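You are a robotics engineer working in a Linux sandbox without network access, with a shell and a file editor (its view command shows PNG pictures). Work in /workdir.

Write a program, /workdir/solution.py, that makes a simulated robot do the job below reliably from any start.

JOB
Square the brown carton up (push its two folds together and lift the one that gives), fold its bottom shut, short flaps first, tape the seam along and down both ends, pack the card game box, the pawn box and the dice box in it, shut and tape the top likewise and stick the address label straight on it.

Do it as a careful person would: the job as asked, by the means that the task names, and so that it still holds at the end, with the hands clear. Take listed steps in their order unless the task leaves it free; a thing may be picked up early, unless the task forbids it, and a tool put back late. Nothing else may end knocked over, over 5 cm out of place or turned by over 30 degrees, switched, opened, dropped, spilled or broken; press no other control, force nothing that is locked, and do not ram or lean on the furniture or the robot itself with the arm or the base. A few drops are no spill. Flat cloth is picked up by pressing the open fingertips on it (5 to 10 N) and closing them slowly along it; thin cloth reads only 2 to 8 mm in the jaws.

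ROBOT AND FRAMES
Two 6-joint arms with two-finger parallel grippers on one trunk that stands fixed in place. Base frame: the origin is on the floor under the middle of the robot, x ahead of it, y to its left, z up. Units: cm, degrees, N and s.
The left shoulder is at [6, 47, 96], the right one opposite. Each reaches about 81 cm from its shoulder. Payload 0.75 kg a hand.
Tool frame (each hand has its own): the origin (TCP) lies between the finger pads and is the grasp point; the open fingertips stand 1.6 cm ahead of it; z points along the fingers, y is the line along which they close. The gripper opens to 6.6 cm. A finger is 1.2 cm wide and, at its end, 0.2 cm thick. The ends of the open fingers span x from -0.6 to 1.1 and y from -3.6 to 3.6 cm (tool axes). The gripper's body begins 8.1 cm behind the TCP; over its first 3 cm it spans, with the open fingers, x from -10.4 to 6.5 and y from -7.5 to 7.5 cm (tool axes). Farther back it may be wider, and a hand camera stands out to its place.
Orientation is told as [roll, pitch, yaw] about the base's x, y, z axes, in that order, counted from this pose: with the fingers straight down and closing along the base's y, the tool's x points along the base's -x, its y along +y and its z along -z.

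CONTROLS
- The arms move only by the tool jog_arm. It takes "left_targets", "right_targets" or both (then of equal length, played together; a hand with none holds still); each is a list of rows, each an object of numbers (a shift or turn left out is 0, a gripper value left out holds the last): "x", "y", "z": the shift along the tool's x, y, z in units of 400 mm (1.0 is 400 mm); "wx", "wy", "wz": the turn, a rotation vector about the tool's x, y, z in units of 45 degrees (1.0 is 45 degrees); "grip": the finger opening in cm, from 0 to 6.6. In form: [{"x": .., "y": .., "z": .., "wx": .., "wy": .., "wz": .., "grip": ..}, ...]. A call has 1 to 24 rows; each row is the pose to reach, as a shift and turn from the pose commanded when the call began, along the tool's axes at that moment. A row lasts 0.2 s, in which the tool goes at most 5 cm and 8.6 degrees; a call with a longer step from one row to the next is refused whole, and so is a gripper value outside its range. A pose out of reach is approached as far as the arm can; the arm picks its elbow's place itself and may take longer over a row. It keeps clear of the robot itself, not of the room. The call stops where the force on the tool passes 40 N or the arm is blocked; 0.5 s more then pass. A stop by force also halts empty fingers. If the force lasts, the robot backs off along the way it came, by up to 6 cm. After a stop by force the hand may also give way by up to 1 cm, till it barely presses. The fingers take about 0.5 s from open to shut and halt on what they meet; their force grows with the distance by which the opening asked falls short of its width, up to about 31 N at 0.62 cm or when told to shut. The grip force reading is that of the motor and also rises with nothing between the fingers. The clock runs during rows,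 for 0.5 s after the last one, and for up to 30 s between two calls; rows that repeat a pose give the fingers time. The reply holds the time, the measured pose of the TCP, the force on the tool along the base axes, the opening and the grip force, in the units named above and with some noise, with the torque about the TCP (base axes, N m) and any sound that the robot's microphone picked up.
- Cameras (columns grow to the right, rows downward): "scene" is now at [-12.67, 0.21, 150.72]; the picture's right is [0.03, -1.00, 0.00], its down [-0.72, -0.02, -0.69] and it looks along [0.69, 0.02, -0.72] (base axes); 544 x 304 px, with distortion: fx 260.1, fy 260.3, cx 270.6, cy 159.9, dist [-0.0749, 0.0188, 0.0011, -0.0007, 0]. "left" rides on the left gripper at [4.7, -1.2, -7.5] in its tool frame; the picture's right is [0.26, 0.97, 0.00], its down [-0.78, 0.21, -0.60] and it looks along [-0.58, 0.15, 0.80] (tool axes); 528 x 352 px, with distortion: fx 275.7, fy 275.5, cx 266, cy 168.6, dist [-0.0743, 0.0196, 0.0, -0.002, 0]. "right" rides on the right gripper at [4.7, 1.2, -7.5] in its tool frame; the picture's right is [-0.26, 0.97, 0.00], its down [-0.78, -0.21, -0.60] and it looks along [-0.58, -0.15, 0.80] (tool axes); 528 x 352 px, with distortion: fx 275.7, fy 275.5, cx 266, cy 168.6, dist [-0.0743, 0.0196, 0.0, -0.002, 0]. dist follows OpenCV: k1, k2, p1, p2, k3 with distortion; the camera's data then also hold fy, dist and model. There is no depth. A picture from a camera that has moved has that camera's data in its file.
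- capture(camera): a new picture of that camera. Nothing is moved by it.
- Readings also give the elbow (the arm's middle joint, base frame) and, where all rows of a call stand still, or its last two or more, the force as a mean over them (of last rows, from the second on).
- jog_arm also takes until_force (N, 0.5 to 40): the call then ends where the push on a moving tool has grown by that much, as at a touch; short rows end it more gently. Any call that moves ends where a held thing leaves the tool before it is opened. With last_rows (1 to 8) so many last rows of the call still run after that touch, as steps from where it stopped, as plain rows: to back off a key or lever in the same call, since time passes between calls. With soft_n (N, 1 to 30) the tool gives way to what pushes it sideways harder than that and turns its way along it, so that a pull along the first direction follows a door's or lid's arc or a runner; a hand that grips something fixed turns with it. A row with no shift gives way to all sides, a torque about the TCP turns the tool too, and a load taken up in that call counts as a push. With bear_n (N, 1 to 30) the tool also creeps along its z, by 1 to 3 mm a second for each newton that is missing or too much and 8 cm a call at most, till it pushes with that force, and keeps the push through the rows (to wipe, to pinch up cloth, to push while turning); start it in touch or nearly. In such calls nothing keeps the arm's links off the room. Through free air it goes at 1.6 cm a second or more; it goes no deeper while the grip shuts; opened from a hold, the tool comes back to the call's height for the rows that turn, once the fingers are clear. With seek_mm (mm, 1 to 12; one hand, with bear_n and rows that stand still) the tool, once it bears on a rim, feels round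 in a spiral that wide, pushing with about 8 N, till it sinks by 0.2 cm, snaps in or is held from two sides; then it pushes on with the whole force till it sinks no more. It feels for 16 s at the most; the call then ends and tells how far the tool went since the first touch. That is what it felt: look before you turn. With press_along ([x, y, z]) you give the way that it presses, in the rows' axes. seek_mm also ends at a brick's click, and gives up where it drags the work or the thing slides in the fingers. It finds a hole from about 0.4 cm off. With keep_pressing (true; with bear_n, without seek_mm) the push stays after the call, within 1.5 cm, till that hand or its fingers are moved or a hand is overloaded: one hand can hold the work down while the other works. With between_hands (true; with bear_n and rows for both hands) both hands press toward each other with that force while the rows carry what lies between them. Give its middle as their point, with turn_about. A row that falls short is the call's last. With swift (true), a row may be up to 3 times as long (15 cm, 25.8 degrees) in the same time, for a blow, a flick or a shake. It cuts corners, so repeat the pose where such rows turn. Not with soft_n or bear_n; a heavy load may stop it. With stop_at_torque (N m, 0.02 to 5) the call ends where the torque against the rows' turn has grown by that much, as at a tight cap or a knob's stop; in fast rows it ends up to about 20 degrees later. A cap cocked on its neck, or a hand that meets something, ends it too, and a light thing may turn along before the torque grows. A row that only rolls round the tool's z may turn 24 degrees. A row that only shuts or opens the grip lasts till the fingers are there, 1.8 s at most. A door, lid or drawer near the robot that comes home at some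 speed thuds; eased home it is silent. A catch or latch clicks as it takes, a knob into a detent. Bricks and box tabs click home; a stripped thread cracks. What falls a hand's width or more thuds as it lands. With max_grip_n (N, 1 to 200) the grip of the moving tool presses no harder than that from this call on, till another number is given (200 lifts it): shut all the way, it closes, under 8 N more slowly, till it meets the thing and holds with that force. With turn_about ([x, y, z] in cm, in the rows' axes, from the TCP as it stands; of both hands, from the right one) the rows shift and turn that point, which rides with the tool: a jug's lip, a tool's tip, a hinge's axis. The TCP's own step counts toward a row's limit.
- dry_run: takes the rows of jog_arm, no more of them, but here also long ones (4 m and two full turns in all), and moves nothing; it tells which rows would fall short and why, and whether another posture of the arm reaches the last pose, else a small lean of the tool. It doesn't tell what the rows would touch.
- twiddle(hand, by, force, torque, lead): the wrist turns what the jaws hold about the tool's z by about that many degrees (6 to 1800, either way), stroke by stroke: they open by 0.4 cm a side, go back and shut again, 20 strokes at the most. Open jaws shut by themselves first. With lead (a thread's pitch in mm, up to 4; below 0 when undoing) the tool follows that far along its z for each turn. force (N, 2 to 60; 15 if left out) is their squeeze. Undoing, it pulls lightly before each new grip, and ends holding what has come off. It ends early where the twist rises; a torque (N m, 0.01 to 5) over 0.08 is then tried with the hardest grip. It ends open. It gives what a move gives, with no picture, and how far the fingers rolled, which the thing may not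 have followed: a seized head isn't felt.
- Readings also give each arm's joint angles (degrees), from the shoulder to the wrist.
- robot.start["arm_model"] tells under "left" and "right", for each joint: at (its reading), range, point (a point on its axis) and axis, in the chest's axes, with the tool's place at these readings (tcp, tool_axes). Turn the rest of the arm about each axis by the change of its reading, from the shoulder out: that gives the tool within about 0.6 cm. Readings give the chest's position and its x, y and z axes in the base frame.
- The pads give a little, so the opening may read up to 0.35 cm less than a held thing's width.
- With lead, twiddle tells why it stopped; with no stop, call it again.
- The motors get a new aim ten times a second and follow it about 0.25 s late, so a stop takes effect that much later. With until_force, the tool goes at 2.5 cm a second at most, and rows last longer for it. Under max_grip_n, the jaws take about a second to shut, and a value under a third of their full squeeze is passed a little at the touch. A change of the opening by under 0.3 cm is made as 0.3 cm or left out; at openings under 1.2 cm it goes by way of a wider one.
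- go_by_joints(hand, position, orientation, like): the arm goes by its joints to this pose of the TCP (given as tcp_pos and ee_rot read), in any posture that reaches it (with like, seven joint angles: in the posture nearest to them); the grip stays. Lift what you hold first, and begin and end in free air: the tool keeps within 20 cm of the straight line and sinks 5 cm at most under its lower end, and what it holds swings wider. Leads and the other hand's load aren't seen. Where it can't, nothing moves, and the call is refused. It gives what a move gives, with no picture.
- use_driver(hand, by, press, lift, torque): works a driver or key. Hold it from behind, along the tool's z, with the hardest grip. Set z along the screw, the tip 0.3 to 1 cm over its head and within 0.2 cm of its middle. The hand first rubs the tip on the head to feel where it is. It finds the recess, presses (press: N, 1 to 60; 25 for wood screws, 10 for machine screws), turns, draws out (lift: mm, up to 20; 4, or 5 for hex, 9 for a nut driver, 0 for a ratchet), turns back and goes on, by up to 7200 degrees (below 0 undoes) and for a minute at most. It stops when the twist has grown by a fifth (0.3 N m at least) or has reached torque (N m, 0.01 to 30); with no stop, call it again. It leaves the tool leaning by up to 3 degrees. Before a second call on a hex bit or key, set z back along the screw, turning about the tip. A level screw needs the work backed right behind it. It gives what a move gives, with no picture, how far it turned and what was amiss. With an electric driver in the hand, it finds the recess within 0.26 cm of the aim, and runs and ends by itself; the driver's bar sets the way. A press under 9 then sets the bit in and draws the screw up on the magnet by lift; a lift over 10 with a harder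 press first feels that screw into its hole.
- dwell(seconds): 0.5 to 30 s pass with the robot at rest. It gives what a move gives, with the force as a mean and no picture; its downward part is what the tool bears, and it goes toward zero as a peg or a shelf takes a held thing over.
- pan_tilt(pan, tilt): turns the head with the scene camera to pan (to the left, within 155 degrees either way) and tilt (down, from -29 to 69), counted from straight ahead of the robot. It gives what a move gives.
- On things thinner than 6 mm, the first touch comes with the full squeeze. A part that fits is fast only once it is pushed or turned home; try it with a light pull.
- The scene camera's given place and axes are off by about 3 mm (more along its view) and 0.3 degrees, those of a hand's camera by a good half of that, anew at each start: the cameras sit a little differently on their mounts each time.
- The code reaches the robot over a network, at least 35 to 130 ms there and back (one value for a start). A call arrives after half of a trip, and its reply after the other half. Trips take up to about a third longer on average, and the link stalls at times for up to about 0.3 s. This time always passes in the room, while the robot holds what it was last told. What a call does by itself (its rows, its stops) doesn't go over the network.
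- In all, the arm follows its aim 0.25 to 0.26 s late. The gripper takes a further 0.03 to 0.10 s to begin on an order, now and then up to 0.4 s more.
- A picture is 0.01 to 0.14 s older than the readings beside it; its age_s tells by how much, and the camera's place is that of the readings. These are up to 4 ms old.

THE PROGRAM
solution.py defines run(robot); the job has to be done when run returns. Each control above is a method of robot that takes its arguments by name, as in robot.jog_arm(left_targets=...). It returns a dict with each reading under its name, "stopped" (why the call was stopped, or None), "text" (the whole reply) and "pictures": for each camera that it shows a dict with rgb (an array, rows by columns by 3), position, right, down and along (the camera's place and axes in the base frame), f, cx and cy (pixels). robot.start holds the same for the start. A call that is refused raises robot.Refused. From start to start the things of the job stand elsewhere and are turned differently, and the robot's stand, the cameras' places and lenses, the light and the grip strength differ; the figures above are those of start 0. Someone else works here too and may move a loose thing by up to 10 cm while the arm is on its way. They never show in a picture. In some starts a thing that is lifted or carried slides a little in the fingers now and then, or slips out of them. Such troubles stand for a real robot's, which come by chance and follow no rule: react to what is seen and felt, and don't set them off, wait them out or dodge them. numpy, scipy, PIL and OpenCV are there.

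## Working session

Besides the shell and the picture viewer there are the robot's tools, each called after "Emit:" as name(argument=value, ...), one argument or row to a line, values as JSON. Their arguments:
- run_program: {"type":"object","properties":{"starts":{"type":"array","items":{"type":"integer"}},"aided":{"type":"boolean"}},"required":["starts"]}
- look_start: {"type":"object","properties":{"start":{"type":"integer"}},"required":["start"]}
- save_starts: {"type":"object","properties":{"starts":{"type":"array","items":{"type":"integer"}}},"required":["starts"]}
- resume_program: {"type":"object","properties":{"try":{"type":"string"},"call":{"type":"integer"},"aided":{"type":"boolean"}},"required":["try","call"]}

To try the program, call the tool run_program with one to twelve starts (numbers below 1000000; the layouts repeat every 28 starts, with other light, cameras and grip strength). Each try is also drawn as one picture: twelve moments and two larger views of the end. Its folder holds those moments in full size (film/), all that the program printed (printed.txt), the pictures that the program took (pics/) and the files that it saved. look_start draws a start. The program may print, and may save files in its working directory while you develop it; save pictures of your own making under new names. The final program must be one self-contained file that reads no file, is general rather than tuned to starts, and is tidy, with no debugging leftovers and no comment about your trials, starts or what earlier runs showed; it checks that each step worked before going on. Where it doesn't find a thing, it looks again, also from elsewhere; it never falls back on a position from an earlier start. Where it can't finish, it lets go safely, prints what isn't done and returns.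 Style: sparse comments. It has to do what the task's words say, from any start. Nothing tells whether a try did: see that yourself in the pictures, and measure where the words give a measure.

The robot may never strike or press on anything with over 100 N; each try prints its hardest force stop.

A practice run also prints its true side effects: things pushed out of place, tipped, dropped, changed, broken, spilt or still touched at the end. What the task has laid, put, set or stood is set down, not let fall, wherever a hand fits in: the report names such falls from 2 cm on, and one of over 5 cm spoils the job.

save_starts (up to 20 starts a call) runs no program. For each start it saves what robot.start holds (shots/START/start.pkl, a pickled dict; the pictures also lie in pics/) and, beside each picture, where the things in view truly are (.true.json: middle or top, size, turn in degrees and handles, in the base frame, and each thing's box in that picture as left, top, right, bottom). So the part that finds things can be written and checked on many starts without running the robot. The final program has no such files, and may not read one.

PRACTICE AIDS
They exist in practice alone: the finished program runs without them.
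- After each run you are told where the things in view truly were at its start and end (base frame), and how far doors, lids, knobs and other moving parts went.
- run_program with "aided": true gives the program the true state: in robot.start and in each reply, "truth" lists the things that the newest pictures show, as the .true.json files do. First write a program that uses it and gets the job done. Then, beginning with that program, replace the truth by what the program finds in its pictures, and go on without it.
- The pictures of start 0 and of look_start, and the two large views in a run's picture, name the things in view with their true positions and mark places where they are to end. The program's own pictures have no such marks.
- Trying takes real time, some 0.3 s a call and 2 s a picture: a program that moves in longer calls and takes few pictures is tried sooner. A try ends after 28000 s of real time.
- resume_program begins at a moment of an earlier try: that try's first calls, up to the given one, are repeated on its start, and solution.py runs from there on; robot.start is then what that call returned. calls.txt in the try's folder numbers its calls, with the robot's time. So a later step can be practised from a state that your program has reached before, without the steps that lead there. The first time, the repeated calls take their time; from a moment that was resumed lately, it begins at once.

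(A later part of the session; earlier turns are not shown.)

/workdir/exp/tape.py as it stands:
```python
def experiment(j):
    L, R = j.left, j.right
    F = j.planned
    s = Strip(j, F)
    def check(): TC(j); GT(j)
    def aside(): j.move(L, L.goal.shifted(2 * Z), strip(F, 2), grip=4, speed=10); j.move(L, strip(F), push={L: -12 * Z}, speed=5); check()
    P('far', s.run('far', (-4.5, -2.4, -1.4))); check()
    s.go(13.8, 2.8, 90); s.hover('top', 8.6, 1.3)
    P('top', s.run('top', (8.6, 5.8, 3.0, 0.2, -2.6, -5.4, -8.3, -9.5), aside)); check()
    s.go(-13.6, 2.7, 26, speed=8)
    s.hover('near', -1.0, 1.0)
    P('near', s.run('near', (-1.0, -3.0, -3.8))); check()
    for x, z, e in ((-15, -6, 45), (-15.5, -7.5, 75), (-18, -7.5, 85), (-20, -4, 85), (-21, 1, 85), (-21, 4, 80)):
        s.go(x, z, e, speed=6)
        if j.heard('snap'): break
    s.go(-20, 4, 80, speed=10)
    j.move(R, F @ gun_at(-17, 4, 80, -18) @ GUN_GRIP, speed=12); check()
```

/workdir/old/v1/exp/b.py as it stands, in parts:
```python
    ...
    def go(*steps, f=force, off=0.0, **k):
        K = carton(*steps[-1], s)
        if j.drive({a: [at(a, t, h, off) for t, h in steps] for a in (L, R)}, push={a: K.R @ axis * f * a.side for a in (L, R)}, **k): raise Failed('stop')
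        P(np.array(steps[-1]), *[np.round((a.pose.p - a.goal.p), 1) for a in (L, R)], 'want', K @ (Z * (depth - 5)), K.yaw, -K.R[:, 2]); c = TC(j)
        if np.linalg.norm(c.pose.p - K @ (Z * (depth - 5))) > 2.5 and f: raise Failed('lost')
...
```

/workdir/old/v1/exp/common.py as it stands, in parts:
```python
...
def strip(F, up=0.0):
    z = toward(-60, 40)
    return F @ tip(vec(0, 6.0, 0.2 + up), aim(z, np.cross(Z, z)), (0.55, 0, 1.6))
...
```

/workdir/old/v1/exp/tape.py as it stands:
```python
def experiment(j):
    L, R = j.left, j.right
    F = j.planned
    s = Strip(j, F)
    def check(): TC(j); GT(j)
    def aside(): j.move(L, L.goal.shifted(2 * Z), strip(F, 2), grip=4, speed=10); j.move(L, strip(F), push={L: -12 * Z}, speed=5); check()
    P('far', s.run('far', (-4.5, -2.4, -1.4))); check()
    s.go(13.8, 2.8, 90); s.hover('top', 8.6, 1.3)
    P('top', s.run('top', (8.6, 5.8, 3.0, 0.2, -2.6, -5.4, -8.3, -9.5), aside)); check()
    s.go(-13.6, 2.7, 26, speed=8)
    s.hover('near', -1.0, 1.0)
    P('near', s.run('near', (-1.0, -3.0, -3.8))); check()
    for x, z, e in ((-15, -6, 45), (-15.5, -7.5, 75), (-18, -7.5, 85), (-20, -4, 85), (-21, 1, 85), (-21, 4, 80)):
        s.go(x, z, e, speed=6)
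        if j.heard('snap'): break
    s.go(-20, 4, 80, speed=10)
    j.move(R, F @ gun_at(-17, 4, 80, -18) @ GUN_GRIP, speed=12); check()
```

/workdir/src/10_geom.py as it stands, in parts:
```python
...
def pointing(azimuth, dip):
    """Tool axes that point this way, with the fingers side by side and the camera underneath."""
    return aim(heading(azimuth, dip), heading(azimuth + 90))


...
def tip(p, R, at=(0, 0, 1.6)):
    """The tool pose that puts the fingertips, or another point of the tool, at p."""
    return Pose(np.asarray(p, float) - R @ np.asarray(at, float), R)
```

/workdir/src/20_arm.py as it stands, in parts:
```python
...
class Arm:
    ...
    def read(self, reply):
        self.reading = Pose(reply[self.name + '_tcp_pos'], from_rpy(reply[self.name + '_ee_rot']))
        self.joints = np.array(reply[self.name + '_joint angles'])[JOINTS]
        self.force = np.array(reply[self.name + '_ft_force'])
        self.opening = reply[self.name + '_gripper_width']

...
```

```bash
cd /workdir && cat src/60_steps.py src/90_dev.py
```

```text
class Job(Station):
    def swivel(self, azimuth):
        """Brings the standing carton to its spot and turns it, by a long flap."""
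        arm = self.right

        def hand(rim, up=0.0):
            return rim @ tip((0, -WIDE / 2 - CARD / 2, 5.5 + up), aim(-Z, Y))

        for _ in range(4):
            was = self.carton
            goal = Carton.standing(*self.spot(), azimuth, was.angle, was.flaps, was.sealed)
            miss = goal.pose.minus(was.pose)
            if abs(miss[2]) < 4 and np.linalg.norm(miss[3:]) < 2:
                return
            way = [hand(was.rim.toward(goal.rim, t), 1.5) for t in np.linspace(0, 1, 7)]
            way = arm.either_way([hand(was.rim, 5), hand(was.rim), *way, hand(goal.rim), hand(goal.rim, 5)])
            self.reach(arm, way[0], way[1:], grip=4)
            self.move(arm, way[1], speed=8)
            self.grip(arm, 0)
            self.move(arm, *way[2:-2], speed=8)
            self.move(arm, way[-2], speed=3)
            self.grip(arm, 4)
            self.move(arm, way[-1], speed=8)
            self.see_carton(goal)
        raise Failed('the carton could not be turned')

    def fold_short_flaps(self):
        """Both at once and with the pads' edges, so that the carton neither slides nor shears."""
        carton = self.carton

        def gap(angle):
            return np.interp(angle, (45, 75), (3.0, 1.3))

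        def hand(arm, angle, off=0.0, up=0.0):
            side = NEAR_END if arm is self.left else FAR_END
            hinge, along, normal = carton.flap(side, angle)
            dip, lever = np.interp(angle, (90, 130), (55, 63)), np.interp(angle, (45, 90), (6.0, 5.2))
            axes = aim(-carton.wall(side)[3] * cosd(dip) - Z * sind(dip), arm.side * Z)
            touch = hinge + along * lever + normal * (CARD / 2 + off) + up * Z
            return carton.pose @ tip(touch, axes, (0, -arm.side * gap(angle) / 2, 1.6))

        for arm in (self.right, self.left):
            self.reach(arm, hand(arm, 0, 3, 3), [hand(arm, angle) for angle in (0, 30, 60, 90, 118)], grip=3)
        self.drive({arm: [hand(arm, 0, 1)] for arm in self.arms}, speed=8)
        for angle, inward, down in ((8, 1.5, 0), (20, 3, 0.5), (35, 4, 2), (50, 3.5, 3), (70, 2, 4), (90, 0, 5), (118, -1, 5)):
            self.drive({arm: [hand(arm, angle)] for arm in self.arms}, speed=4, grip=gap(angle), firm=True,
                       push={arm: carton.pose.R @ vec(arm.side * inward, 0, -down) for arm in self.arms})
            if angle in (35, 70, 118): TC(self) #dev
        self.drive({arm: [hand(arm, 90), hand(arm, 60), hand(arm, 35, 1, 3)] for arm in self.arms}, speed=6)
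        carton.flaps[:2] = 62
        self.see_carton(carton)

    def crease(self, side, seconds):
        """Squeezes a short flap against its wall until it stays below the rim."""
        arm, carton = self.right, self.carton
        middle, _, slant, normal = carton.wall(side)

        def hand(up):
            return carton.rim @ tip(middle - 1.7 * normal + 2 * slant + up * Z, pointing(180 - carton.angle, 76))

        self.reach(arm, hand(9.5), [hand(-4.1)], grip=6.6)
        self.move(arm, hand(5), speed=10)
        self.move(arm, hand(-4.1), speed=6)
        self.grip(arm, 2.0)
        self.take(self.robot.dwell(seconds=seconds))
        TC(self) #dev
        self.grip(arm, 6.6)
        self.move(arm, hand(9.5), speed=10)
        carton.flaps[side] = 96
        self.see_carton(carton)

    def fold_long_flaps(self):
        rim, gap = self.carton.rim, 2.8

        def hand(arm, angle, off=0.0, up=0.0):
            out = CARD / 2 + off
            y, z = arm.side * (8.2 - 6 * sind(angle) + out * cosd(angle)), 6 * cosd(angle) + out * sind(angle) + up
            if arm is self.left:
                return rim @ tip((-4, y, z), aim(heading(-50, 45), Y), (0.5, gap / 2, 1.6))
            return rim @ tip((0, y, z), aim(heading(90, 48), Y), (0, -gap / 2, 1.6))

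        for arm in (self.right, self.left):
            self.reach(arm, hand(arm, 0, 2, 4), [hand(arm, angle) for angle in (0, 30, 60, 90)], grip=gap)
        self.drive({arm: [hand(arm, 0, 1)] for arm in self.arms}, speed=8)
        for angle, inward, down in ((8, 1.5, 0), (20, 3, 0.5), (35, 4, 2), (50, 4, 3), (70, 3, 5), (90, 1, 8)):
            self.drive({arm: [hand(arm, angle)] for arm in self.arms}, speed=4, firm=True,
                       push={arm: rim.R @ vec(0, -arm.side * inward, -down) for arm in self.arms})
            if angle in (35, 90): TC(self) #dev
        self.hold(rim @ tip((-6, 0, 0.2), pointing(-45, 45), (0.55, 0, 1.6)), grip=6.6)
        self.move(self.right, self.right.goal.shifted(rim.R @ vec(0, -4, 5)), speed=8)
        self.carton.flaps[2:] = 90
        self.see_carton(self.carton, held=True)

    def hold(self, pose, **options):
        self.move(self.left, pose, speed=5, push={self.left: -12 * Z}, **options)

    def take_gun(self):
        """Grips the handle lightly, lets the gun swing down in the fingers and then holds it fast."""
        arm = self.right

        def way(gun):
            poses = [tipped(gun, angle) for angle in np.linspace(0, GUN_TILT, 6)]
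            return [poses[0].shifted(8 * Z), *poses, poses[-1].shifted(7 * Z)]

        def turned(angle):
            return self.things['gun'].pose.turned(Z * angle, self.things['gun'].pose @ GUN_PIVOT)

        angle = min(range(-12, 13, 3), key=lambda angle: arm.best_track(way(turned(angle)))[1] + angle ** 2 / 8)
        self.reach(arm, way(turned(angle))[0], way(turned(angle))[1:], grip=5.5)
        self.settle(arm)
        self.see_gun(arm)
        self.gun_home = turned(angle)
        poses = way(self.gun_home)
        self.move(arm, poses[1], speed=6)
        self.grip(arm, 0, 12)
        arm.load = (0.2, GUN_GRIP.inv() @ vec(-15, 4.5, 0))
        self.move(arm, *poses[2:-1], speed=6)
        self.grip(arm, 0)
        arm.load, arm.cargo = (0.35, GUN_GRIP.inv() @ vec(-12, 4.5, 0)), GUN_GRIP.inv() @ GUN_OUTLINE
        del self.things['gun']
        self.move(arm, poses[-1], speed=8)
        aside = np.r_[-14, arm.goal_joints[1:]]
        self.way_back = [np.r_[aside[:5], -65], aside, arm.goal_joints]
        self.glide(arm, aside, self.way_back[0])

    def return_gun(self):
        arm = self.right
        self.glide(arm, *self.way_back)
        self.move(arm, tipped(self.gun_home, GUN_TILT).shifted(0.2 * Z), speed=6)
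        arm.load, arm.cargo = (0.2, GUN_GRIP.inv() @ vec(-15, 4.5, 0)), np.zeros((0, 3))
        self.grip(arm, 0, 12)
        self.move(arm, *(tipped(self.gun_home, angle) for angle in np.linspace(GUN_TILT, 0, 6)[1:]), speed=6)
        arm.load, arm.contact = (0.0, np.zeros(3)), Z
        self.grip(arm, 5.5)
        self.things['gun'] = gun_block(self.gun_home)
        self.move(arm, arm.goal.shifted(9 * Z), speed=8)

    def tape(self):
        rim, left, right = self.carton.rim, self.left, self.right

        def make_way():
            beside = rim @ tip((0, 6.2, 0.2), pointing(-55, 36), (0.55, 0, 1.6))
            self.move(left, left.goal.shifted(2 * Z), beside.shifted(2 * Z), grip=4, speed=10)
            self.hold(beside)

        self.take_gun()
        strip = Strip(self, rim)
        self.move(right, rim @ gun_at(16, -3, 90, -14) @ GUN_GRIP, speed=12)
        strip.hover('far', -4.5, 2.4, speed=10)
        stuck = strip.run('far', (-4.5, -2.4, -1.4))
        strip.go(13.8, 2.8, 90)
        strip.hover('top', 8.6, 1.3)
        stuck += strip.run('top', (8.6, 5.8, 3.0, 0.2, -2.6, -5.4, -8.3, -9.5), make_way)
        strip.go(-13.6, 2.7, 26, speed=8)
        strip.hover('near', -1.0, 1.0)
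        stuck += strip.run('near', (-1.0, -3.0, -3.8))
        for z in (4, 8, 12):
            strip.go(-18, z, 50, speed=8)
            if self.heard('snap'):
                break
        self.move(right, rim @ gun_at(-12, 6, 70, -22) @ GUN_GRIP, speed=12)
        self.move(left, left.goal.shifted(4 * Z), speed=8)
        self.return_gun()
        self.see_carton(self.carton)

    def flip(self):
        """Turns the carton over between both hands, whose open fingers straddle two opposite edges."""
        was, depth = self.carton, 2.3
        corner = was.wall(NEAR_END)[0] + was.wall(LEFT_SIDE)[0] + heading(-45) * (3.3 - CARD * 2 ** 0.5)
        axis, (x, y), low = unit(-corner), self.spot(), TABLE + HIGH / 2 + CARD + depth
        start = was.pose.shifted(-depth * Z)
        stages = [(0, start), (0, start.shifted(3 * Z))]
        stages += [(t, flat_pose(x, y, -40 - 20 * t, TABLE + 21 - 3 * t)) for t in np.linspace(0, 1, 13)]
        stages += [(1, flat_pose(x, y, -60, low + up)) for up in (2, 0)]

        def hand(arm, stage, off=0.0, up=0.0):
            t, frame = stage
            dip = 15 * cosd(180 * t) - 12 if arm is self.left else 26 * cosd(180 * t)
            inward = heading(-45) * arm.side
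            touch = arm.side * corner - inward * (off + 0.55 * abs(sind(dip)))
            frame = frame.turned(frame.R @ axis * 180 * t).shifted(up * Z)
            return frame @ tip(touch, aim(inward * cosd(dip) - Z * sind(dip), heading(45)))

        def carry(stages, force=7.0, off=0.0, up=0.0, speed=8):
            self.drive({arm: [hand(arm, stage, off, up) for stage in stages] for arm in self.arms}, speed, spin=25,
                       push={arm: stages[-1][1].R @ axis * force * arm.side for arm in self.arms})

        for arm in (self.right, self.left):
            self.reach(arm, hand(arm, stages[0], 5, 5), [hand(arm, stage) for stage in stages], grip=6.6)
        carry(stages[:1], 0, off=3.5)
        carry(stages[:1], 0, off=0.5, speed=5)
        carry(stages[:1], speed=3)
        for part in (stages[1:3], stages[3:9], stages[9:-1]):
            carry(part)
            TC(self); P(self.left.opening, self.right.opening) #dev
        carry(stages[-1:], speed=4)
        carry(stages[-1:], 0)
        carry(stages[-1:], 0, off=4, speed=6)
        carry(stages[-1:], 0, off=6, up=5)
        self.see_carton(Carton.standing(x, y, -60 + 2 * np.degrees(np.arctan2(axis[1], axis[0])), 180 - was.angle, sealed=True))

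    def box_grips(self, arm, name, pose, tilts, rolls=(0,)):
        """The ways, in the box's frame, in which this hand can take it there; the roomiest first."""
        width, height = BOXES[name][1:]
        grips, opening = [], arm.opening
        arm.opening = min(width + 1.8, 6.6)
        for way, tilt, roll in itertools.product((0, 180), tilts, rolls):
            low = 0.3 + 0.55 * sind(tilt) + arm.opening / 2 * abs(sind(roll))
            grip = tip(((height / 2 - low) * sind(tilt), 0, low), pointing(0, 90 - tilt)).turned(X * roll)
            grip = grip.turned(Z * way, np.zeros(3))
            track, cost = arm.best_track([(pose @ grip).shifted(8 * Z), pose @ grip])
            room = -1 if track is None else self.room(arm, track, ('table', name)).min()
            if room > 0.3:
                grips.append((cost / 10 + tilt / 20 + abs(roll) / 4 - min(room, 3), grip))
        arm.opening = opening
        return sorted(grips, key=lambda choice: choice[0])

    def pick(self, arm, name, grip):
        width = BOXES[name][1]
        pose = self.things[name].pose
        self.reach(arm, (pose @ grip).shifted(8 * Z), [pose @ grip], grip=min(width + 1.8, 6.6))
        pose = self.see_box(arm, name)
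        self.move(arm, (pose @ grip).shifted(3.5 * Z), speed=8)
        self.settle(arm, within=0.12)
        self.move(arm, pose @ grip, speed=5)
        S(arm) #dev
        self.grip(arm, 0, 10)
        arm.cargo, arm.load = box_block(name, grip.inv()).points(), (0.08, np.zeros(3))
        del self.things[name]
        self.move(arm, arm.goal.shifted(8 * Z), speed=10)
        S(arm) #dev

    def put(self, arm, name, grip, pose, rise):
        self.move(arm, (pose @ grip).shifted(1.5 * Z), speed=7)
        S(arm) #dev
        self.move(arm, pose @ grip, speed=3)
        S(arm) #dev
        self.grip(arm, min(BOXES[name][1] + 1.4, 6.6))
        arm.cargo, arm.load = np.zeros((0, 3)), (0.0, np.zeros(3))
        self.move(arm, arm.goal.shifted(rise * Z), speed=8)

    def relay_place(self, name, left_grip):
        """A free place on the board where the left hand can put the box for the right one."""
        kept, places = self.things.pop(name), []
        for x, y, yaw in itertools.product(range(28, 48, 3), range(-6, 13, 3), (25, 55, 85, -95, -125, -155)):
            pose = flat_pose(x, y, yaw)
            outline = box_block(name, pose).points(3)
            room = min(block.distance(outline).min() for key, block in self.things.items() if key != 'table')
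            if room > 2 and (np.abs(self.board.inv() @ outline)[:, :2] < MAT).all() and np.hypot(x - 6, y + 47) < 65:
                places.append((np.hypot(x - 35, y - 2) - 2 * min(room, 5), pose))
        self.things[name] = kept
        for _, pose in sorted(places, key=lambda place: place[0]):
            track, cost = self.left.best_track([(pose @ left_grip).shifted(8 * Z), pose @ left_grip])
            if cost < 25 and self.room(self.left, track, ('table', name)).min() > 1.5:
                grips = self.box_grips(self.right, name, pose, (15,))
                if grips and grips[0][0] < 1:
                    return pose
        raise Failed(f'there is no place to hand the {name} over')

    def pack(self, name, level):
        left, right = self.arms
        if not self.box_grips(right, name, self.things[name].pose, (15,)):
            grips = self.box_grips(left, name, self.things[name].pose, (0, 15, 30, 42), (0, -8, 8, -15, 15))
            if not grips:
                raise Failed(f'the {name} is out of reach')
            grip = grips[0][1]
            place = self.relay_place(name, grip)
            P(name, 'relay', place.p, place.yaw, to_rpy(grip.R)) #dev
            self.pick(left, name, grip)
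            self.reach(left, (place @ grip).shifted(8 * Z), [place @ grip])
            self.put(left, name, grip, place, 8)
            self.things[name] = box_block(name, place)
            self.park(left)
        grip = self.box_grips(right, name, self.things[name].pose, (15,))[0][1]
        self.pick(right, name, grip)
        rise = HIGH + FLAP + 2.5 - level
        places = [flat_pose(*self.carton.pose.p[:2], self.carton.pose.yaw + way, TABLE + level) for way in (0, 180)]
        place = min(places, key=lambda place: right.best_track([(place @ grip).shifted(rise * Z), place @ grip])[1])
        self.reach(right, (place @ grip).shifted(rise * Z), [place @ grip])
        self.move(right, (place @ grip).shifted((rise - 10) * Z), speed=8)
        self.settle(right, within=0.12)
        self.put(right, name, grip, place, rise)
        self.see_carton(self.carton)
        T(name); P(place.p, place.yaw) #dev


import pickle, os, sys, time
np.set_printoptions(linewidth=200, suppress=True, precision=2)


class Spy:
    """Dev only: counts calls, logs replies and snapshots the job before each call."""
    def __init__(s, robot, n=0):
        s.r, s.n, s.job, s.snaps, s.log, s.start, s.Refused, s.truth, s.pics = robot, n, None, {}, [], robot.start, robot.Refused, {}, {}
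        s.note(robot.start)
    def note(s, r):
        s.fresh = {t['name']: t for t in r.get('truth', [])}; s.truth.update(s.fresh)
    def snap(s):
        if s.job is not None:
            d = {k: v for k, v in s.job.__dict__.items() if k not in ('robot', 'arms', 'planned') and not isinstance(v, Camera)}
            s.snaps[s.n] = pickle.dumps(pack(d))
    def __getattr__(s, name):
        def call(**kw):
            s.snap(); r = getattr(s.r, name)(**kw); s.n += 1; s.note(r)
            e = {k: v for k, v in r.items() if k not in ('pictures', 'text', 'truth')}
            e.update(n=s.n, call=name, kw={k: v for k, v in kw.items() if 'targets' not in k}, truth=dict(s.fresh), fn=[f.name for f in __import__('traceback').extract_stack()[-6:-1]])
            if r.get('stopped'): P('STOPPED', name, r['stopped'])
            for line in r.get('text', '').split('\n')[:0 if r.get('heard') == 'rip' else 99]:
                if 'sound' in line or 'heard' in line: P('SOUND', line)
            for c, p in r.get('pictures', {}).items(): s.pics[s.n] = (c, p)
            s.log.append(e); s.last = r
            return r
        return call


def pack(o):
    if isinstance(o, dict): return {k: pack(v) for k, v in o.items()}
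    if type(o) in (list, tuple): return type(o)(pack(v) for v in o)
    if type(o).__name__ in CLASSES: return {'__class__': type(o).__name__, **pack(o.__dict__)}
    return o
def unpack(o):
    if isinstance(o, dict) and '__class__' in o:
        c = globals()[o['__class__']]; x = c.__new__(c); x.__dict__.update({k: unpack(v) for k, v in o.items() if k != '__class__'}); return x
    if isinstance(o, dict): return {k: unpack(v) for k, v in o.items()}
    if type(o) in (list, tuple): return type(o)(unpack(v) for v in o)
    return o
CLASSES = [k for k, v in list(globals().items()) if isinstance(v, type) and v.__module__ == __name__]
LINES = []
def P(*a):
    LINES.append(f'[{SPY.n}] ' + ' '.join(str(np.round(x, 2)) if isinstance(x, (np.ndarray, float)) else str(x) for x in a))
def T(*names):
    for k, t in SPY.truth.items():
        if any(n in k for n in names): P('  T' if k in SPY.fresh else '  t(old)', k.replace('brown carton', 'bc'), *[f'{a}={t[a]}' for a in ('centre', 'yaw', 'tilt', 'now', 'axis') if a in t])
def ANG():
    f = {k[13:]: t['now'] for k, t in SPY.fresh.items() if 'now' in t}
    w = [v if 'back' not in k else 180 - v for k, v in f.items() if 'wall' in k]
    P('  wall', round(w[0], 1) if w else None, *[e + ' ' + ' '.join(f"{s[0]}={f[f'{s} {e} flap']:.0f}" for s in ('left', 'right', 'front', 'back') if f'{s} {e} flap' in f) for e in ('bottom', 'top')])
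def Q(*arms):
    for a in arms: P(a.name, 'q', a.joints)
def S(*arms):
    for a in arms: P(a.name[0], 'tip', np.round(a.pose @ (1.6 * Z), 1), 'miss', np.round(a.pose.minus(a.goal), 1), 'tw', round(a.twist(), 2), 'F', a.force, 'w', a.opening)


def run(robot):
    global SPY
    t0 = time.time()
    SPY = Spy(robot, RESUME[1] if RESUME else 0)
    if RESUME:
        old = pickle.load(open(f'/workdir/runs/{RESUME[0]}/dev.pkl', 'rb'))
        job = Job.__new__(Job); job.__dict__.update(unpack(pickle.loads(old['snaps'][RESUME[1]]))); job.robot = SPY; job.__dict__.setdefault('sounds', '')
        for a in (job.left, job.right):
            for k, v in dict(cargo=np.zeros((0, 3)), adrift=False).items(): a.__dict__.setdefault(k, v)
        job.arms = (job.left, job.right)
        SPY.snaps = {k: v for k, v in old['snaps'].items() if k <= RESUME[1]}
        for e in old['log']:
            if e['n'] <= RESUME[1]:
                SPY.truth.update(e['truth']); SPY.log.append(e)
                if sum('brown carton ' in k for k in e['truth']) > 5: SPY.seen = e['truth']
    else:
        job = Job(SPY)
    SPY.job = job
    try:
        experiment(job)
    except Exception:
        import traceback; P(traceback.format_exc()[-1200:])
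    SPY.snap()
    pickle.dump(dict(snaps=SPY.snaps, log=SPY.log, pics=SPY.pics), open('dev.pkl', 'wb'))
    P('real time', time.time() - t0)
    open('log.txt', 'w').write('\n'.join(LINES) + '\n')


SIDES = ('left', 'right', 'back', 'front')
def true_carton(job, like=None, fresh=None):
    f = {k[13:]: t for k, t in (fresh or SPY.fresh).items() if k.startswith('brown carton ') and 'now' in t}
    old = {k[13:]: t for k, t in SPY.truth.items() if k.startswith('brown carton ') and 'now' in t}
    w = [t['now'] if 'back' not in k else 180 - t['now'] for k, t in [*f.items(), *old.items()] if 'wall' in k]
    c = Carton(Pose(), w[0]); a, b = [], []
    for k, t in f.items():
        side = SIDES.index(k.split()[0])
        if 'wall' in k: m, _, _, n = c.wall(side); a.append(m + 0.2 * n); b.append(t['centre'])
        else:
            h, d, _ = c.flap(side, t['now'], 1 if 'top' in k else -1); a += [h, h + 4 * d]; b += [t['pivot'], t['centre']]
    a, b = np.array(a), np.array(b)
    R = Rotation.align_vectors(b - b.mean(0), a - a.mean(0))[0].as_matrix()
    p = b.mean(0) - R @ a.mean(0) + true_offset(job)
    sx, sz = max(itertools.product((1, -1), (1, -1)), key=lambda s: np.trace(like.pose.R.T @ R @ np.diag([s[0], s[0] * s[1], 3 * s[1]])))
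    names = SIDES[:2][::sx] + SIDES[2:][::sx * sz]
    flaps = [{**old, **f}.get(f"{n} {'top' if sz > 0 else 'bottom'} flap", {}).get('now', np.nan) for n in names]
    return Carton(Pose(p, R @ np.diag([sx, sx * sz, sz])), w[0] if sz > 0 else 180 - w[0], np.where(np.isnan(flaps), like.flaps, flaps), like.sealed)
def true_offset(job):
    t = SPY.truth['packing board']['centre']
    return np.r_[job.board.p[:2] - t[:2], 0]
def CS(c): return f'{np.round(c.pose.p, 1)} yaw {c.pose.yaw:.1f} ' + (f'z {c.pose.R[:, 2]} ' if c.pose.R[2, 2] < 0.9997 else '') + f'th {c.angle:.1f} {np.round(c.flaps)}'
def TC(job, look=True):
    if look: job.picture('scene')
    if not SPY.fresh: return job.carton
    c = true_carton(job, job.carton); P('  C', CS(c)); return c
def true_box(job, name):
    t = SPY.truth[name]; return flat_pose(*(t['centre'] + true_offset(job))[:2], t['yaw'] + 90)
def true_gun(job):
    t = SPY.truth.get('blue tape gun')
    K = flat_pose(*(t['centre'] + true_offset(job))[:2], t['yaw'], 78.8) if t else job.board @ flat_pose(-0.5, -31.6, 10.4, 2.9)
    return K @ Pose((14.15, -5.1, 0))
def t_see_carton(j, c, held=False):
    j.expect(c); j.park(*j.arms[held:]); c = TC(j)
    if c.pose.R[2, 2] > 0.9: c = Carton.standing(*c.pose.p[:2], c.pose.yaw, c.angle, c.flaps, c.sealed)
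    return j.expect(c)
def t_see_box(j, arm, name):
    j.look(arm) if SPY.fresh else 0
    if name in SPY.fresh:
        was, now = j.things[name].pose, true_box(j, name)
        j.things[name] = box_block(name, flat_pose(*now.p[:2], was.yaw + wrap(now.yaw - was.yaw, 180)))
    return j.things[name].pose
def t_see_gun(j, arm):
    j.look(arm) if SPY.fresh else 0
    j.things['gun'] = gun_block(true_gun(j))
def t_survey(j, camera=None):
    for name in BOXES: j.things[name] = box_block(name, true_box(j, name))
    j.things['gun'] = gun_block(true_gun(j))
    t = SPY.truth['address label']; j.label = flat_pose(*(t['centre'] + true_offset(j))[:2], t['yaw'] + 90, 83.4)
    j.things['feeder'] = Block(j.label, (-5.7, -6, -7.5), (8.6, 6, 0.1))
for k, v in list(globals().items()):
    if k.startswith('t_') and not hasattr(Station, k[2:]): setattr(Station, k[2:], v)
```

```bash
cd /workdir && cat exp/b.py exp/a.py exp/stand.py mk lg see dry.py; sed -n '/^def run/,$p' runs/021_start0/solution.py | head -80
```

```text
def experiment(j):
    j.fold_short_flaps()
    for side in (FAR_END, NEAR_END): j.crease(side, 10)
    T(' box')
    j.swivel(-30)
    j.fold_long_flaps()
    j.tape()
    T('gun', ' box')
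    L = j.left
    for p in (tip((-14, 0, 6), pointing(0, 60)), tip((-12, 0, 1), aim(heading(0, 30), Z)), tip((-12, 0, 1), aim(heading(0, 30), -Z))):
        try: j.reach(L, j.label @ p, grip=6.6); j.look(L); Q(L)
        except Failed as e: P(e)
    j.park(L)
def experiment(j):
    L, R = j.left, j.right
    j.drive({L: [j.park_pose(L).shifted(vec(10, -15, 0))], R: [j.park_pose(R).shifted(vec(10, 10, 0))]})
    j.picture('scene')
    C = flat_pose(46.4 + .39, -9.3 + .15, j.board.yaw)
    u = C.R @ Y
    def l(d, h, tl=22): return C @ tip((-1.0, 11.2 - d, h + 1.1 * sind(tl)), aim(vec(0, -sind(tl), -cosd(tl)), X), (-0.55, 0, 1.6))
    def r(th, back=0, up=0):
        tilt = np.interp(th, [2, 30, 70, 100, 150], [3.5, 3.5, 10, 10, 4])
        return C @ tip(vec(-1, -11 - 16 * cosd(th) + 6.5 - back, 0.8 + 16 * sind(th) + up), from_rpy((tilt, 0, 0)), (0, 3.3, 1.6))
    j.drive({L: [l(-1, 8)], R: [r(2, 1, 8)]}, grip={L: 5, R: 6.6})
    j.drive({L: [l(-1, 0.2)], R: [r(2, 0.8, -0.15)]}, speed=8); S(L, R)
    for f in (5, 7, 9, 12, 15):
        j.drive({L: [l(0, 0.0)], R: [r(2, 0, -0.15)]}, speed=3, push={L: -f * u, R: f * u})
        j.drive({L: [l(0, 0.0)], R: [r(8)]}, speed=2, push={L: -f * u, R: f * u}); S(L, R); ANG(); T('left wall')
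        if SPY.truth['brown carton left wall']['now'] > 4: break
    j.picture('scene'); j.picture('right')
    for th, f, tl in ((15, 12, 22), (30, 9, 25), (45, 7, 30), (60, 5, 40), (75, 4, 45), (90, 4, 45)):
        j.drive({L: [l(0, 0.0, tl)], R: [r(th)]}, speed=4, push={L: -f * u, R: f * u}); S(L, R); ANG(); T('left wall')
    j.picture('scene'); j.picture('right')
def stand(j):
    L, R = j.left, j.right
    c = TC(j)
    def hand(K, depth=2.5, a=10):
        h, d, n = c.flap('back', BOTTOM, 0)
        z = -d * cosd(a) + X * sind(a)
        return K @ tip(h + d * (FLAP - depth) + X * 1.0, aim(z, -n))
    K = c.pose
    goal = j.board @ vec(-4, 2, 0)
    yaw = -75 - K.yaw
    def at(t, lift):
        phi = 90 * min(1, 1.4 * t)
        p = K.p + (goal - K.p) * t; p[2] = TABLE + 13.05 * sind(phi) + 8.3 * cosd(phi) + lift
        return Pose(p, turn(Z * yaw * t) @ turn(K.R @ X * phi) @ K.R)
    way = [hand(K.shifted(6 * Z), -5), hand(K, -2), hand(K)] + [hand(at(t, 2.5)) for t in np.linspace(0, 1, 8)] + [hand(at(1, 0))]
    j.move(L, j.park_pose(L))
    j.reach(R, way[0], way[1:], grip=4)
    j.move(R, way[1]); j.move(R, way[2], speed=6); j.grip(R, 0); S(R)
    R.load = (0.08, vec(0, 0, 10))
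    j.move(R, *way[3:-1], speed=8); S(R); TC(j)
    R.load = (0.0, vec(0, 0, 10))
    j.move(R, way[-1], speed=3); S(R); j.grip(R, 4)
    j.move(R, hand(at(1, 0), -3), speed=8); j.planned = Carton(at(1, 0), c.angle)

def experiment(j):
    L, R = j.left, j.right
    stand(j)
    c = j.planned = TC(j)
    m = c.pose @ c.wall('back')[0]
    F = flat_pose(m[0], m[1], c.pose.yaw + 90, 93.7)
    def at(arm, a, off=0.0, r=7, up=0, pitch=50):
        s = arm.side
        p = vec(0.4, s * (11.2 - r * sind(a) + (0.5 + off) * cosd(a)), r * cosd(a) + 0.5 * sind(a) + up)
        return F @ tip(p, aim(vec(0, -s * cosd(pitch), -sind(pitch)), X * s))
    def both(*angles, **k): return {a: [at(a, x, **k) for x in angles] for a in (L, R)}
    j.reach(R, at(R, 0, 5, up=6), grip=2.4); j.reach(L, at(L, 0, 5, up=6), grip=2.4)
    j.drive(both(0, off=2)); S(L, R); Q(L, R); TC(j)
    j.drive(both(0), speed=4); S(L, R); TC(j)
    for a in (10, 20, 30, 45, 60, 75, 90, 105):
        j.work(both(a), speed=4); S(L, R); TC(j)
    for a in (90, 70, 50, 30):
        j.drive(both(a), speed=4); S(L, R); TC(j)
#!/bin/bash
# mk exp.py [run call]
cd /workdir; { cat src/[1-9]*.py; if [ -n "$2" ]; then echo "RESUME = ('$2', $3)"; else echo "RESUME = None"; fi; cat exp/common.py $1; } > solution.py; python3 -m py_compile solution.py
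[ -n "$2" ] && [ -z "$NODRY" ] && python3 dry.py
#!/bin/bash
cd /workdir; D=$(ls -d runs/* | tail -1); echo $D; cat $D/log.txt
#!/bin/bash
# see [cols scale]: montage of the last run's pictures
cd /workdir; D=$(ls -d runs/* | tail -1); python3 mont.py tmp/m.png ${1:-3} ${2:-1} $(ls $D/pics/*.png | grep -v '/000_' | tail -${3:-12})
# offline run of solution.py with a robot that follows exactly; catches reach errors
import sys, os, pickle, numpy as np
sys.path.insert(0, '/workdir'); import shape
g = {'__name__': 'sol'}
src = open('/workdir/solution.py').read()
exec(compile(src, 'solution.py', 'exec'), g)
class Stub:
    class Refused(Exception): pass
    def __init__(s): s.start = pickle.load(open('/workdir/shots/0/start.pkl', 'rb')) if not g['RESUME'] else {}; s.t = 0; s.lo = {}; s.hi = {}; s.near = {}
    def __getattr__(s, name):
        def call(**kw):
            job = g['SPY'].job; r = dict(stopped=None, text='', clock=s.t, heard='rip' if name == 'jog_arm' else '')
            tr = {}
            for a in (job.left, job.right):
                tr[a] = [(a.joints, a.opening)]
                q = a.joints; p = a.reading; w = a.opening
                rows = kw.get(a.name + '_targets')
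                if rows:
                    last = g['Pose']()
                    for row in rows:
                        l = g['Pose'](40 * np.array([row[k] for k in 'xyz']), g['turn'](45 * np.array([row['w' + k] for k in 'xyz'])))
                        d = l.minus(last); last = l; w = row.get('grip', w) or 2.17
                        if np.linalg.norm(d[:3]) > 8.6 or np.linalg.norm(d[3:]) > 5: print('ROW TOO LONG', g['SPY'].n, d.round(1))
                        p = a.command @ l; q2 = a.solve(p.shifted(a.errors[12:]), q)[0]
                        if abs(q2 - q).max() > 18: print('FAST JOINT', g['SPY'].n, a.name, (q2 - q).round(), q.round())
                        q = q2; tr[a].append((q, w))
                        s.lo[a.name] = np.minimum(s.lo.get(a.name, q), q); s.hi[a.name] = np.maximum(s.hi.get(a.name, q), q)
                if kw.get('hand') == a.name: q = np.delete(kw['like'], 2); p = a.chain(q)[0]
                r.update({a.name + '_tcp_pos': p.p, a.name + '_ee_rot': g['to_rpy'](p.R), a.name + '_joint angles': np.insert(q, 2, 0), a.name + '_ft_force': [0, 0, 0], a.name + '_torque': [0, 0, 0], a.name + '_gripper_width': w})
            where = [f.name for f in __import__('traceback').extract_stack()[3:-2]]
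            n = max(map(len, tr.values())); worst = {}
            for k in sorted(set(range(1, n, 3)) | {n - 1} - {0}):
                cl = {a: shape.cloud(a, t[min(k, len(t) - 1)][0] + a.errors[:6], t[min(k, len(t) - 1)][1]) for a, t in tr.items()}
                found = {'arms': shape.gap(*cl.values())}
                for a, c in cl.items():
                    found[a.name + ' table'] = min((round(float((v[:, 2] - np.where(v[:, 0] < 21, 83.3, 75.9)).min()), 1) + 1.5 * (p == 'finger'), p) for p, v in c.items())
                    for key, ob in job.things.items():
                        if key not in ('table', 'stand') and not (key == 'carton' and set(where) & {'pack', 'crease', 'flip', 'swivel', 'run', 'square_up', 'stand_up', 'fold_short_flaps', 'fold_long_flaps'}): found[a.name + ' ' + key] = min((round(float(ob.distance(v).min()), 1), p) for p, v in c.items() if p != 'finger')
                for key, f in found.items(): worst[key] = min(worst.get(key, f), f)
            for key, f in worst.items():
                if f[0] < (2.5 if key == 'arms' else 1.2) and f[0] < s.near.get((key, *f[1:]), 99) - 0.5: s.near[(key, *f[1:])] = f[0]; print('NEAR', g['SPY'].n + 1, key, *f, *where[-5:-2])
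            s.t += 0.6 + 0.2 * max(len(kw.get(k + '_targets', [])) for k in ('left', 'right')) + kw.get('seconds', 0)
            if name == 'capture': r['pictures'] = {kw['camera']: pickle.load(open('/workdir/shots/0/start.pkl', 'rb'))['pictures'][kw['camera']]}
            return r
        return call
os.makedirs('/workdir/tmp/dry', exist_ok=True); os.chdir('/workdir/tmp/dry')
r = Stub(); g['run'](r)
log = open('log.txt').read()
print(log if len(sys.argv) > 1 else log[log.index('Traceback'):] if 'Traceback' in log else 'ok', 'time', round(r.t))
for k in r.lo: print(k, r.lo[k].round(), r.hi[k].round())
def run(robot):
    global SPY
    t0 = time.time()
    SPY = Spy(robot, RESUME[1] if RESUME else 0)
    if RESUME:
        old = pickle.load(open(f'/workdir/runs/{RESUME[0]}/dev.pkl', 'rb'))
        job = Job.__new__(Job); job.__dict__.update(unpack(pickle.loads(old['snaps'][RESUME[1]]))); job.robot = SPY
        for a in (job.left, job.right):
            for k, v in dict(load=(0.0, np.zeros(3)), push=np.zeros(3)).items(): a.__dict__.setdefault(k, v)
        SPY.snaps = {k: v for k, v in old['snaps'].items() if k <= RESUME[1]}
        for e in old['log']:
            if e['n'] <= RESUME[1]: SPY.truth.update(e['truth']); SPY.log.append(e)
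    else:
        job = Job(SPY)
    SPY.job = job
    try:
        experiment(job)
    except Exception:
        import traceback; P(traceback.format_exc()[-1200:])
    SPY.snap()
    pickle.dump(dict(snaps=SPY.snaps, log=SPY.log, pics=SPY.pics), open('dev.pkl', 'wb'))
    P('real time', time.time() - t0)
    open('log.txt', 'w').write('\n'.join(LINES) + '\n')
RESUME = ('020_start0', 32)
def experiment(j):
    L, R = j.left, j.right
    C = flat_pose(46.8 + .39, -9.3 + .15, j.board.yaw)
    u = C.R @ Y
    def r(th, back=0, up=0):
        tilt = np.interp(th, [2, 30, 70, 100, 150], [3.5, 3.5, 10, 10, 4])
        return C @ tip(vec(-1, -11 - 16 * cosd(th) + 6.5 - back, 1.6 + 16 * sind(th) + up), from_rpy((tilt, 0, 0)), (0, 3.3, 1.6))
    j.drive({L: [L.goal.shifted(-8 * u + 1.5 * Z)], R: [R.goal.shifted(-8 * u + 0.5 * Z)]}, speed=5, push={L: -3 * u, R: 3 * u}); S(L, R); ANG(); T('left wall')
    C = C.shifted(-8 * u)
    j.drive({R: [r(95), r(105)], L: [L.goal]}, speed=6, push={R: 3 * u - 8 * Z, L: -2 * u}); S(L, R); ANG(); T('left wall')
    j.move(L, L.goal.shifted(8 * u + 3 * Z), L.goal.shifted(20 * u + 16 * Z)); ANG(); j.picture('scene')
    for th in (120, 135, 148):
        j.move(R, r(th - 7), r(th), speed=6, push={R: 1.5 * u - 6 * Z}); S(R); ANG(); T('left wall')
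    j.picture('scene')
    j.move(R, *[r(t) for t in (135, 120, 105, 90)], speed=8); ANG()
    j.move(R, R.goal.shifted(vec(0, -2, 4)), R.goal.shifted(vec(0, -14, 8)), speed=8); ANG()
    for s in (0.5, 3): j.robot.dwell(seconds=s); ANG()
    T('left wall'); j.picture('scene')
```

```bash
cd /workdir && python3 - <<'E'
s=open('src/60_steps.py').read()
s=s.replace("""        for z in (4, 8, 12):
            strip.go(-18, z, 50, speed=8)
""","""        strip.go(-16.5, -2, 26, speed=8)
        for z in (4, 8, 12):
            strip.go(-18, z, 45, speed=8)
""")
s=s.replace("strip.go(-13.6, 2.7, 26, speed=8)","strip.go(-13.8, 3.2, 26, speed=8)")
s=s.replace("tip((0, 6.2, 0.2), pointing(-55, 36), (0.55, 0, 1.6))","tip((0, 6.4, 0.2), pointing(-60, 38), (0.55, 0, 1.6))")
open('src/60_steps.py','w').write(s)
E
./mk exp/b.py 059_start0 368; grep -n "make_way\|beside\|def tape" -A3 exp/tape.py | head -40
```

```text
NEAR 459 arms 0.8 d405 gun run make_way move
NEAR 467 right carton 0.4 gun tape go move
NEAR 477 right carton -0.3 gun tape go move
NEAR 486 right table -0.7 gun tape return_gun move
FAST JOINT 490 left [ -0. -12.  20.  -1.  -6.   3.] [ 48.  54.  38.  40.  50. -61.]
ok time 244
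right [ -16.  -52.   62.  -87.   23. -118.] [101.  34. 132.  66. 106. 167.]
left [  23.  -20.   38. -118.  -39.  -87.] [ 63.  61. 119.  62.  93.  54.]
```

```bash
cd /workdir && sed -n '/^RESUME/,$p' runs/056_start0/solution.py | tail -45; cat shape.py
```

```text
def spun(R, q, to):
    return [R.chain(np.r_[q[:5], a])[0].shifted(R.errors[12:]) for a in np.linspace(q[5], to, 9)[1:]]
def take_gun(j):
    R = j.right
    G = j.gun = flat_pose(57.7 + .39, -53.05 + .15, 3.4, 78.8)
    j.reach(R, (G @ gun_grip(0)).shifted(8 * Z), [G @ gun_grip(0)], grip=5.5); j.settle(R)
    j.move(R, G @ gun_grip(0), speed=6); j.grip(R, 0, max_grip_n=12)
    R.load = (0.2, GUN_GRIP.inv() @ vec(-15, 4.5, 0))
    j.move(R, *[tipped(G, a) @ gun_grip(a) for a in np.linspace(0, GUN_TILT, 6)[1:]], speed=6); j.grip(R, 0, max_grip_n=200); S(R); j.picture('scene'); GT(j)
    R.load = (0.35, GUN_GRIP.inv() @ vec(-12, 4.5, 0)); R.contact = GUN_GRIP.inv() @ np.zeros(3)
    j.move(R, R.goal.shifted(7 * Z), speed=8); j.lifted = R.goal_joints
    j.move(R, *spun(R, R.goal_joints, -65), spin=40); j.picture('scene'); GT(j)
def strip(F, up=0.0):
    z = toward(-60, 40)
    return F @ tip(vec(0, 6.0, 0.2 + up), aim(z, np.cross(Z, z)), (0.55, 0, 1.6))
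def watch(arm, eye, target, up=-1):
    z = unit(np.asarray(target, float) - eye); cam = Pose(eye, aim(z, -up * Z))
    return cam @ arm.eye.inv()
def give_gun(j):
    R, G = j.right, j.gun
    way = spun(R, j.lifted, -65)[::-1] + [(tipped(G, GUN_TILT) @ GUN_GRIP).shifted(7 * Z)]
    j.move(R, way[0], speed=12); j.move(R, *way[1:], spin=40)
    j.move(R, (tipped(G, GUN_TILT) @ GUN_GRIP).shifted(0.2 * Z), speed=6)
    R.load = (0.2, GUN_GRIP.inv() @ vec(-15, 4.5, 0))
    j.grip(R, 0, max_grip_n=12)
    j.move(R, *[tipped(G, a) @ gun_grip(a) for a in np.linspace(GUN_TILT, 0, 6)[1:]], speed=6)
    R.load = (0.0, np.zeros(3)); R.contact = Z
    j.grip(R, 5.5, max_grip_n=200); j.move(R, R.goal.shifted(10 * Z), speed=8)
def experiment(j):
    L, R = j.left, j.right
    F = j.planned
    s = Strip(j, F)
    def check(): TC(j); GT(j)
    def aside(): j.move(L, L.goal.shifted(2 * Z), strip(F, 2), grip=4, speed=10); j.move(L, strip(F), push={L: -12 * Z}, speed=5); check()
    P('far', s.run('far', (-4.5, -2.4, -1.4))); check()
    s.go(13.8, 2.8, 90); s.hover('top', 8.6, 1.3)
    P('top', s.run('top', (8.6, 5.8, 3.0, 0.2, -2.6, -5.4, -8.3, -9.5), aside)); check()
    s.go(-13.6, 2.7, 26, speed=8)
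    s.hover('near', -1.0, 1.0)
    P('near', s.run('near', (-1.0, -3.0, -3.8))); check()
    for x, z, e in ((-15, -6, 45), (-15.5, -7.5, 75), (-18, -7.5, 85), (-20, -4, 85), (-21, 1, 85), (-21, 4, 80)):
        s.go(x, z, e, speed=6)
        if j.heard('snap'): break
    s.go(-20, 4, 80, speed=10)
    j.move(R, F @ gun_at(-17, 4, 80, -18) @ GUN_GRIP, speed=12); check()
# rough point clouds of the arms for offline clearance checks
import numpy as np
from scipy.spatial import cKDTree
def box(x, y, z, step=1.0):
    g = np.stack(np.meshgrid(*(np.linspace(a, b, max(2, int((b - a) / step) + 1)) for a, b in (x, y, z)), indexing='ij'), -1)
    m = np.zeros(g.shape[:3], bool); m[[0, -1]] = True; m[:, [0, -1]] = True; m[:, :, [0, -1]] = True
    return g[m]
FIXED = dict(rail=box((-2.5, 2.5), (-7.6, 7.6), (-10.3, -7.6)), d405=box((-11.5, -6.5), (-3, 3), (-14, -9.5)), mount=box((-7, -2.5), (-1.5, 1.5), (-14, -11)),
             cam=box((2.5, 6.4), (-2.5, 2.5), (-9.5, -7.3)), body=box((-2.5, 2.5), (-3.5, 3.5), (-22, -10.3)))
def hand(w):
    pts = []
    for z in np.arange(1.6, -7.7, -0.6):
        f = min(1, (1.6 - z) / 6.6); hx = 0.55 + 2.25 * f; y0 = w / 2 + 0.07 * (1.6 - z); y1 = y0 + 0.2 + 2.1 * f
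        pts += [(x, s * y, z) for s in (-1, 1) for x in np.linspace(-hx, hx, 3 + int(hx)) for y in (y0, y1)]
    return dict(FIXED, finger=np.array(pts))
def tube(a, b, r):
    d = (b - a) / np.linalg.norm(b - a); u = np.cross(d, [0.3, 0.5, 0.8]); u /= np.linalg.norm(u); v = np.cross(d, u)
    return np.array([a + (b - a) * t + r * (np.cos(k) * u + np.sin(k) * v) for t in np.linspace(0, 1, 20) for k in np.arange(8) * np.pi / 4])
def disc(c, r): return np.array([(c[0] + k * np.cos(a), c[1] + k * np.sin(a), z) for a in np.arange(24) * np.pi / 12 for k, z in ((r, -2.9), (r, 0), (r, 2.6), (r / 2, -2.9))])
GUN = (np.vstack([box((-29.5, -16.5), (2.1, 4.6), (-1.6, 1.6)), disc((-10.5, 6), 5.4), disc((0, 0), 1.2), box((-18, 0), (0, 5), (-2.9, -2.7))]) - (-19.55, 3.35, -0.45)) @ np.array([[.707, 0, .707], [0, -1, 0], [.707, 0, -.707]])
def cloud(arm, q, w):
    tool, points, _ = arm.chain(q)
    parts = {k: tool @ v for k, v in hand(w).items()}
    if arm.load[0] > 0.3: parts['gun'] = tool @ GUN
    parts['forearm'] = tube(points[2], tool @ np.array([0, 0, -20.]), 3); parts['upper'] = tube(points[1], points[2], 3.5)
    return parts
def gap(a, b):
    pa, pb = np.vstack(list(a.values())), np.vstack(list(b.values()))
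    na, nb = (np.repeat(list(x), [len(v) for v in x.values()]) for x in (a, b))
    d, i = cKDTree(pb).query(pa); k = d.argmin()
    return round(float(d[k]), 1), str(na[k]), str(nb[i[k]])
```

Emit:
resume_program(
  try="059_start0",
  call=368,
  aided=true,
)

```text
start 0: the program ran to its end; ended at 790 s after 132 calls; force stops 0; side effects: none; picture: runs/060_start0/film.png
truly, at the start (base frame, cm): card game box middle [38.0, 9.3, 77.0], turned -94.0 degrees; brown carton inside top [42.0, -8.8, 84.2], turned -97.0 degrees; pawn box middle [53.7, 5.5, 77.4], turned -16.0 degrees; dice box middle [33.9, 17.3, 76.9], turned -115.0 degrees; address label middle [60.5, 16.8, 83.4], turned -97.0 degrees; brown carton front bottom flap middle [37.4, -8.3, 76.1], turned to 0.0 degrees (shut 90.0, open 0.0); brown carton left bottom flap middle [38.1, -5.3, 76.7], turned to 0.0 degrees (shut 90.0, open 0.0); brown carton back bottom flap middle [35.6, -24.2, 77.0], turned to 0.0 degrees (shut 90.0, open 0.0); brown carton left wall middle [46.8, -6.3, 76.7], turned to 2.0 degrees (shut 90.0, open 0.0); brown carton back wall middle [44.6, -25.2, 77.0], turned to 178.0 degrees (shut 90.0, open 0.0); packing board middle [47.5, -17.5, 75.4], turned -97.0 degrees; label feeder middle [63.1, 16.5, 79.6], turned -97.0 degrees; brown carton left top flap middle [55.5, -7.3, 76.7], turned to 0.0 degrees (shut 90.0, open 0.0); brown carton front top flap middle [55.5, -10.4, 76.1], turned to 0.0 degrees (shut 90.0, open 0.0); brown carton back top flap middle [53.7, -26.2, 77.0], turned to 0.0 degrees (shut 90.0, open 0.0)
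truly, at the end (base frame, cm): brown carton middle [39.0, -24.9, 81.1], turned 151.0 degrees; address label middle [60.5, 16.8, 83.4], turned -97.0 degrees; blue tape gun middle [44.6, -48.5, 78.8], turned 8.0 degrees; brown carton front top flap middle [41.0, -21.3, 86.2], turned to 90.3 degrees (shut 90.0, open 0.0)
truly, parts that move: brown carton front bottom flap turns from 90 (shut) to 0 (open) degrees: 0 at the start, 0 to 90.4 on the way, 90 at the end; brown carton left bottom flap turns from 90 (shut) to 0 (open) degrees: 0 at the start, 0 to 90 on the way, 89.9 at the end; brown carton back bottom flap turns from 90 (shut) to 0 (open) degrees: 0 at the start, 0 to 90.4 on the way, 90 at the end; brown carton left wall turns from 90 (shut) to 0 (open) degrees: 2 at the start, 2 to 87.6 on the way, 87.6 at the end; brown carton back wall turns from 90 (shut) to 0 (open) degrees: 178 at the start, 92.4 to 178 on the way, 92.4 at the end; brown carton left top flap turns from 90 (shut) to 0 (open) degrees: 0 at the start, 0 to 151.7 on the way, 92.1 at the end; brown carton front top flap turns from 90 (shut) to 0 (open) degrees: 0 at the start, -4.2 to 90.4 on the way, 90.3 at the end; brown carton back top flap turns from 90 (shut) to 0 (open) degrees: 0 at the start, 0 to 90.3 on the way, 90.2 at the end
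solution.py:1283: UserWarning: Optimal rotation is not uniquely or poorly defined for the given sets of vectors.
  R = Rotation.align_vectors(b - b.mean(0), a - a.mean(0))[0].as_matrix()
```

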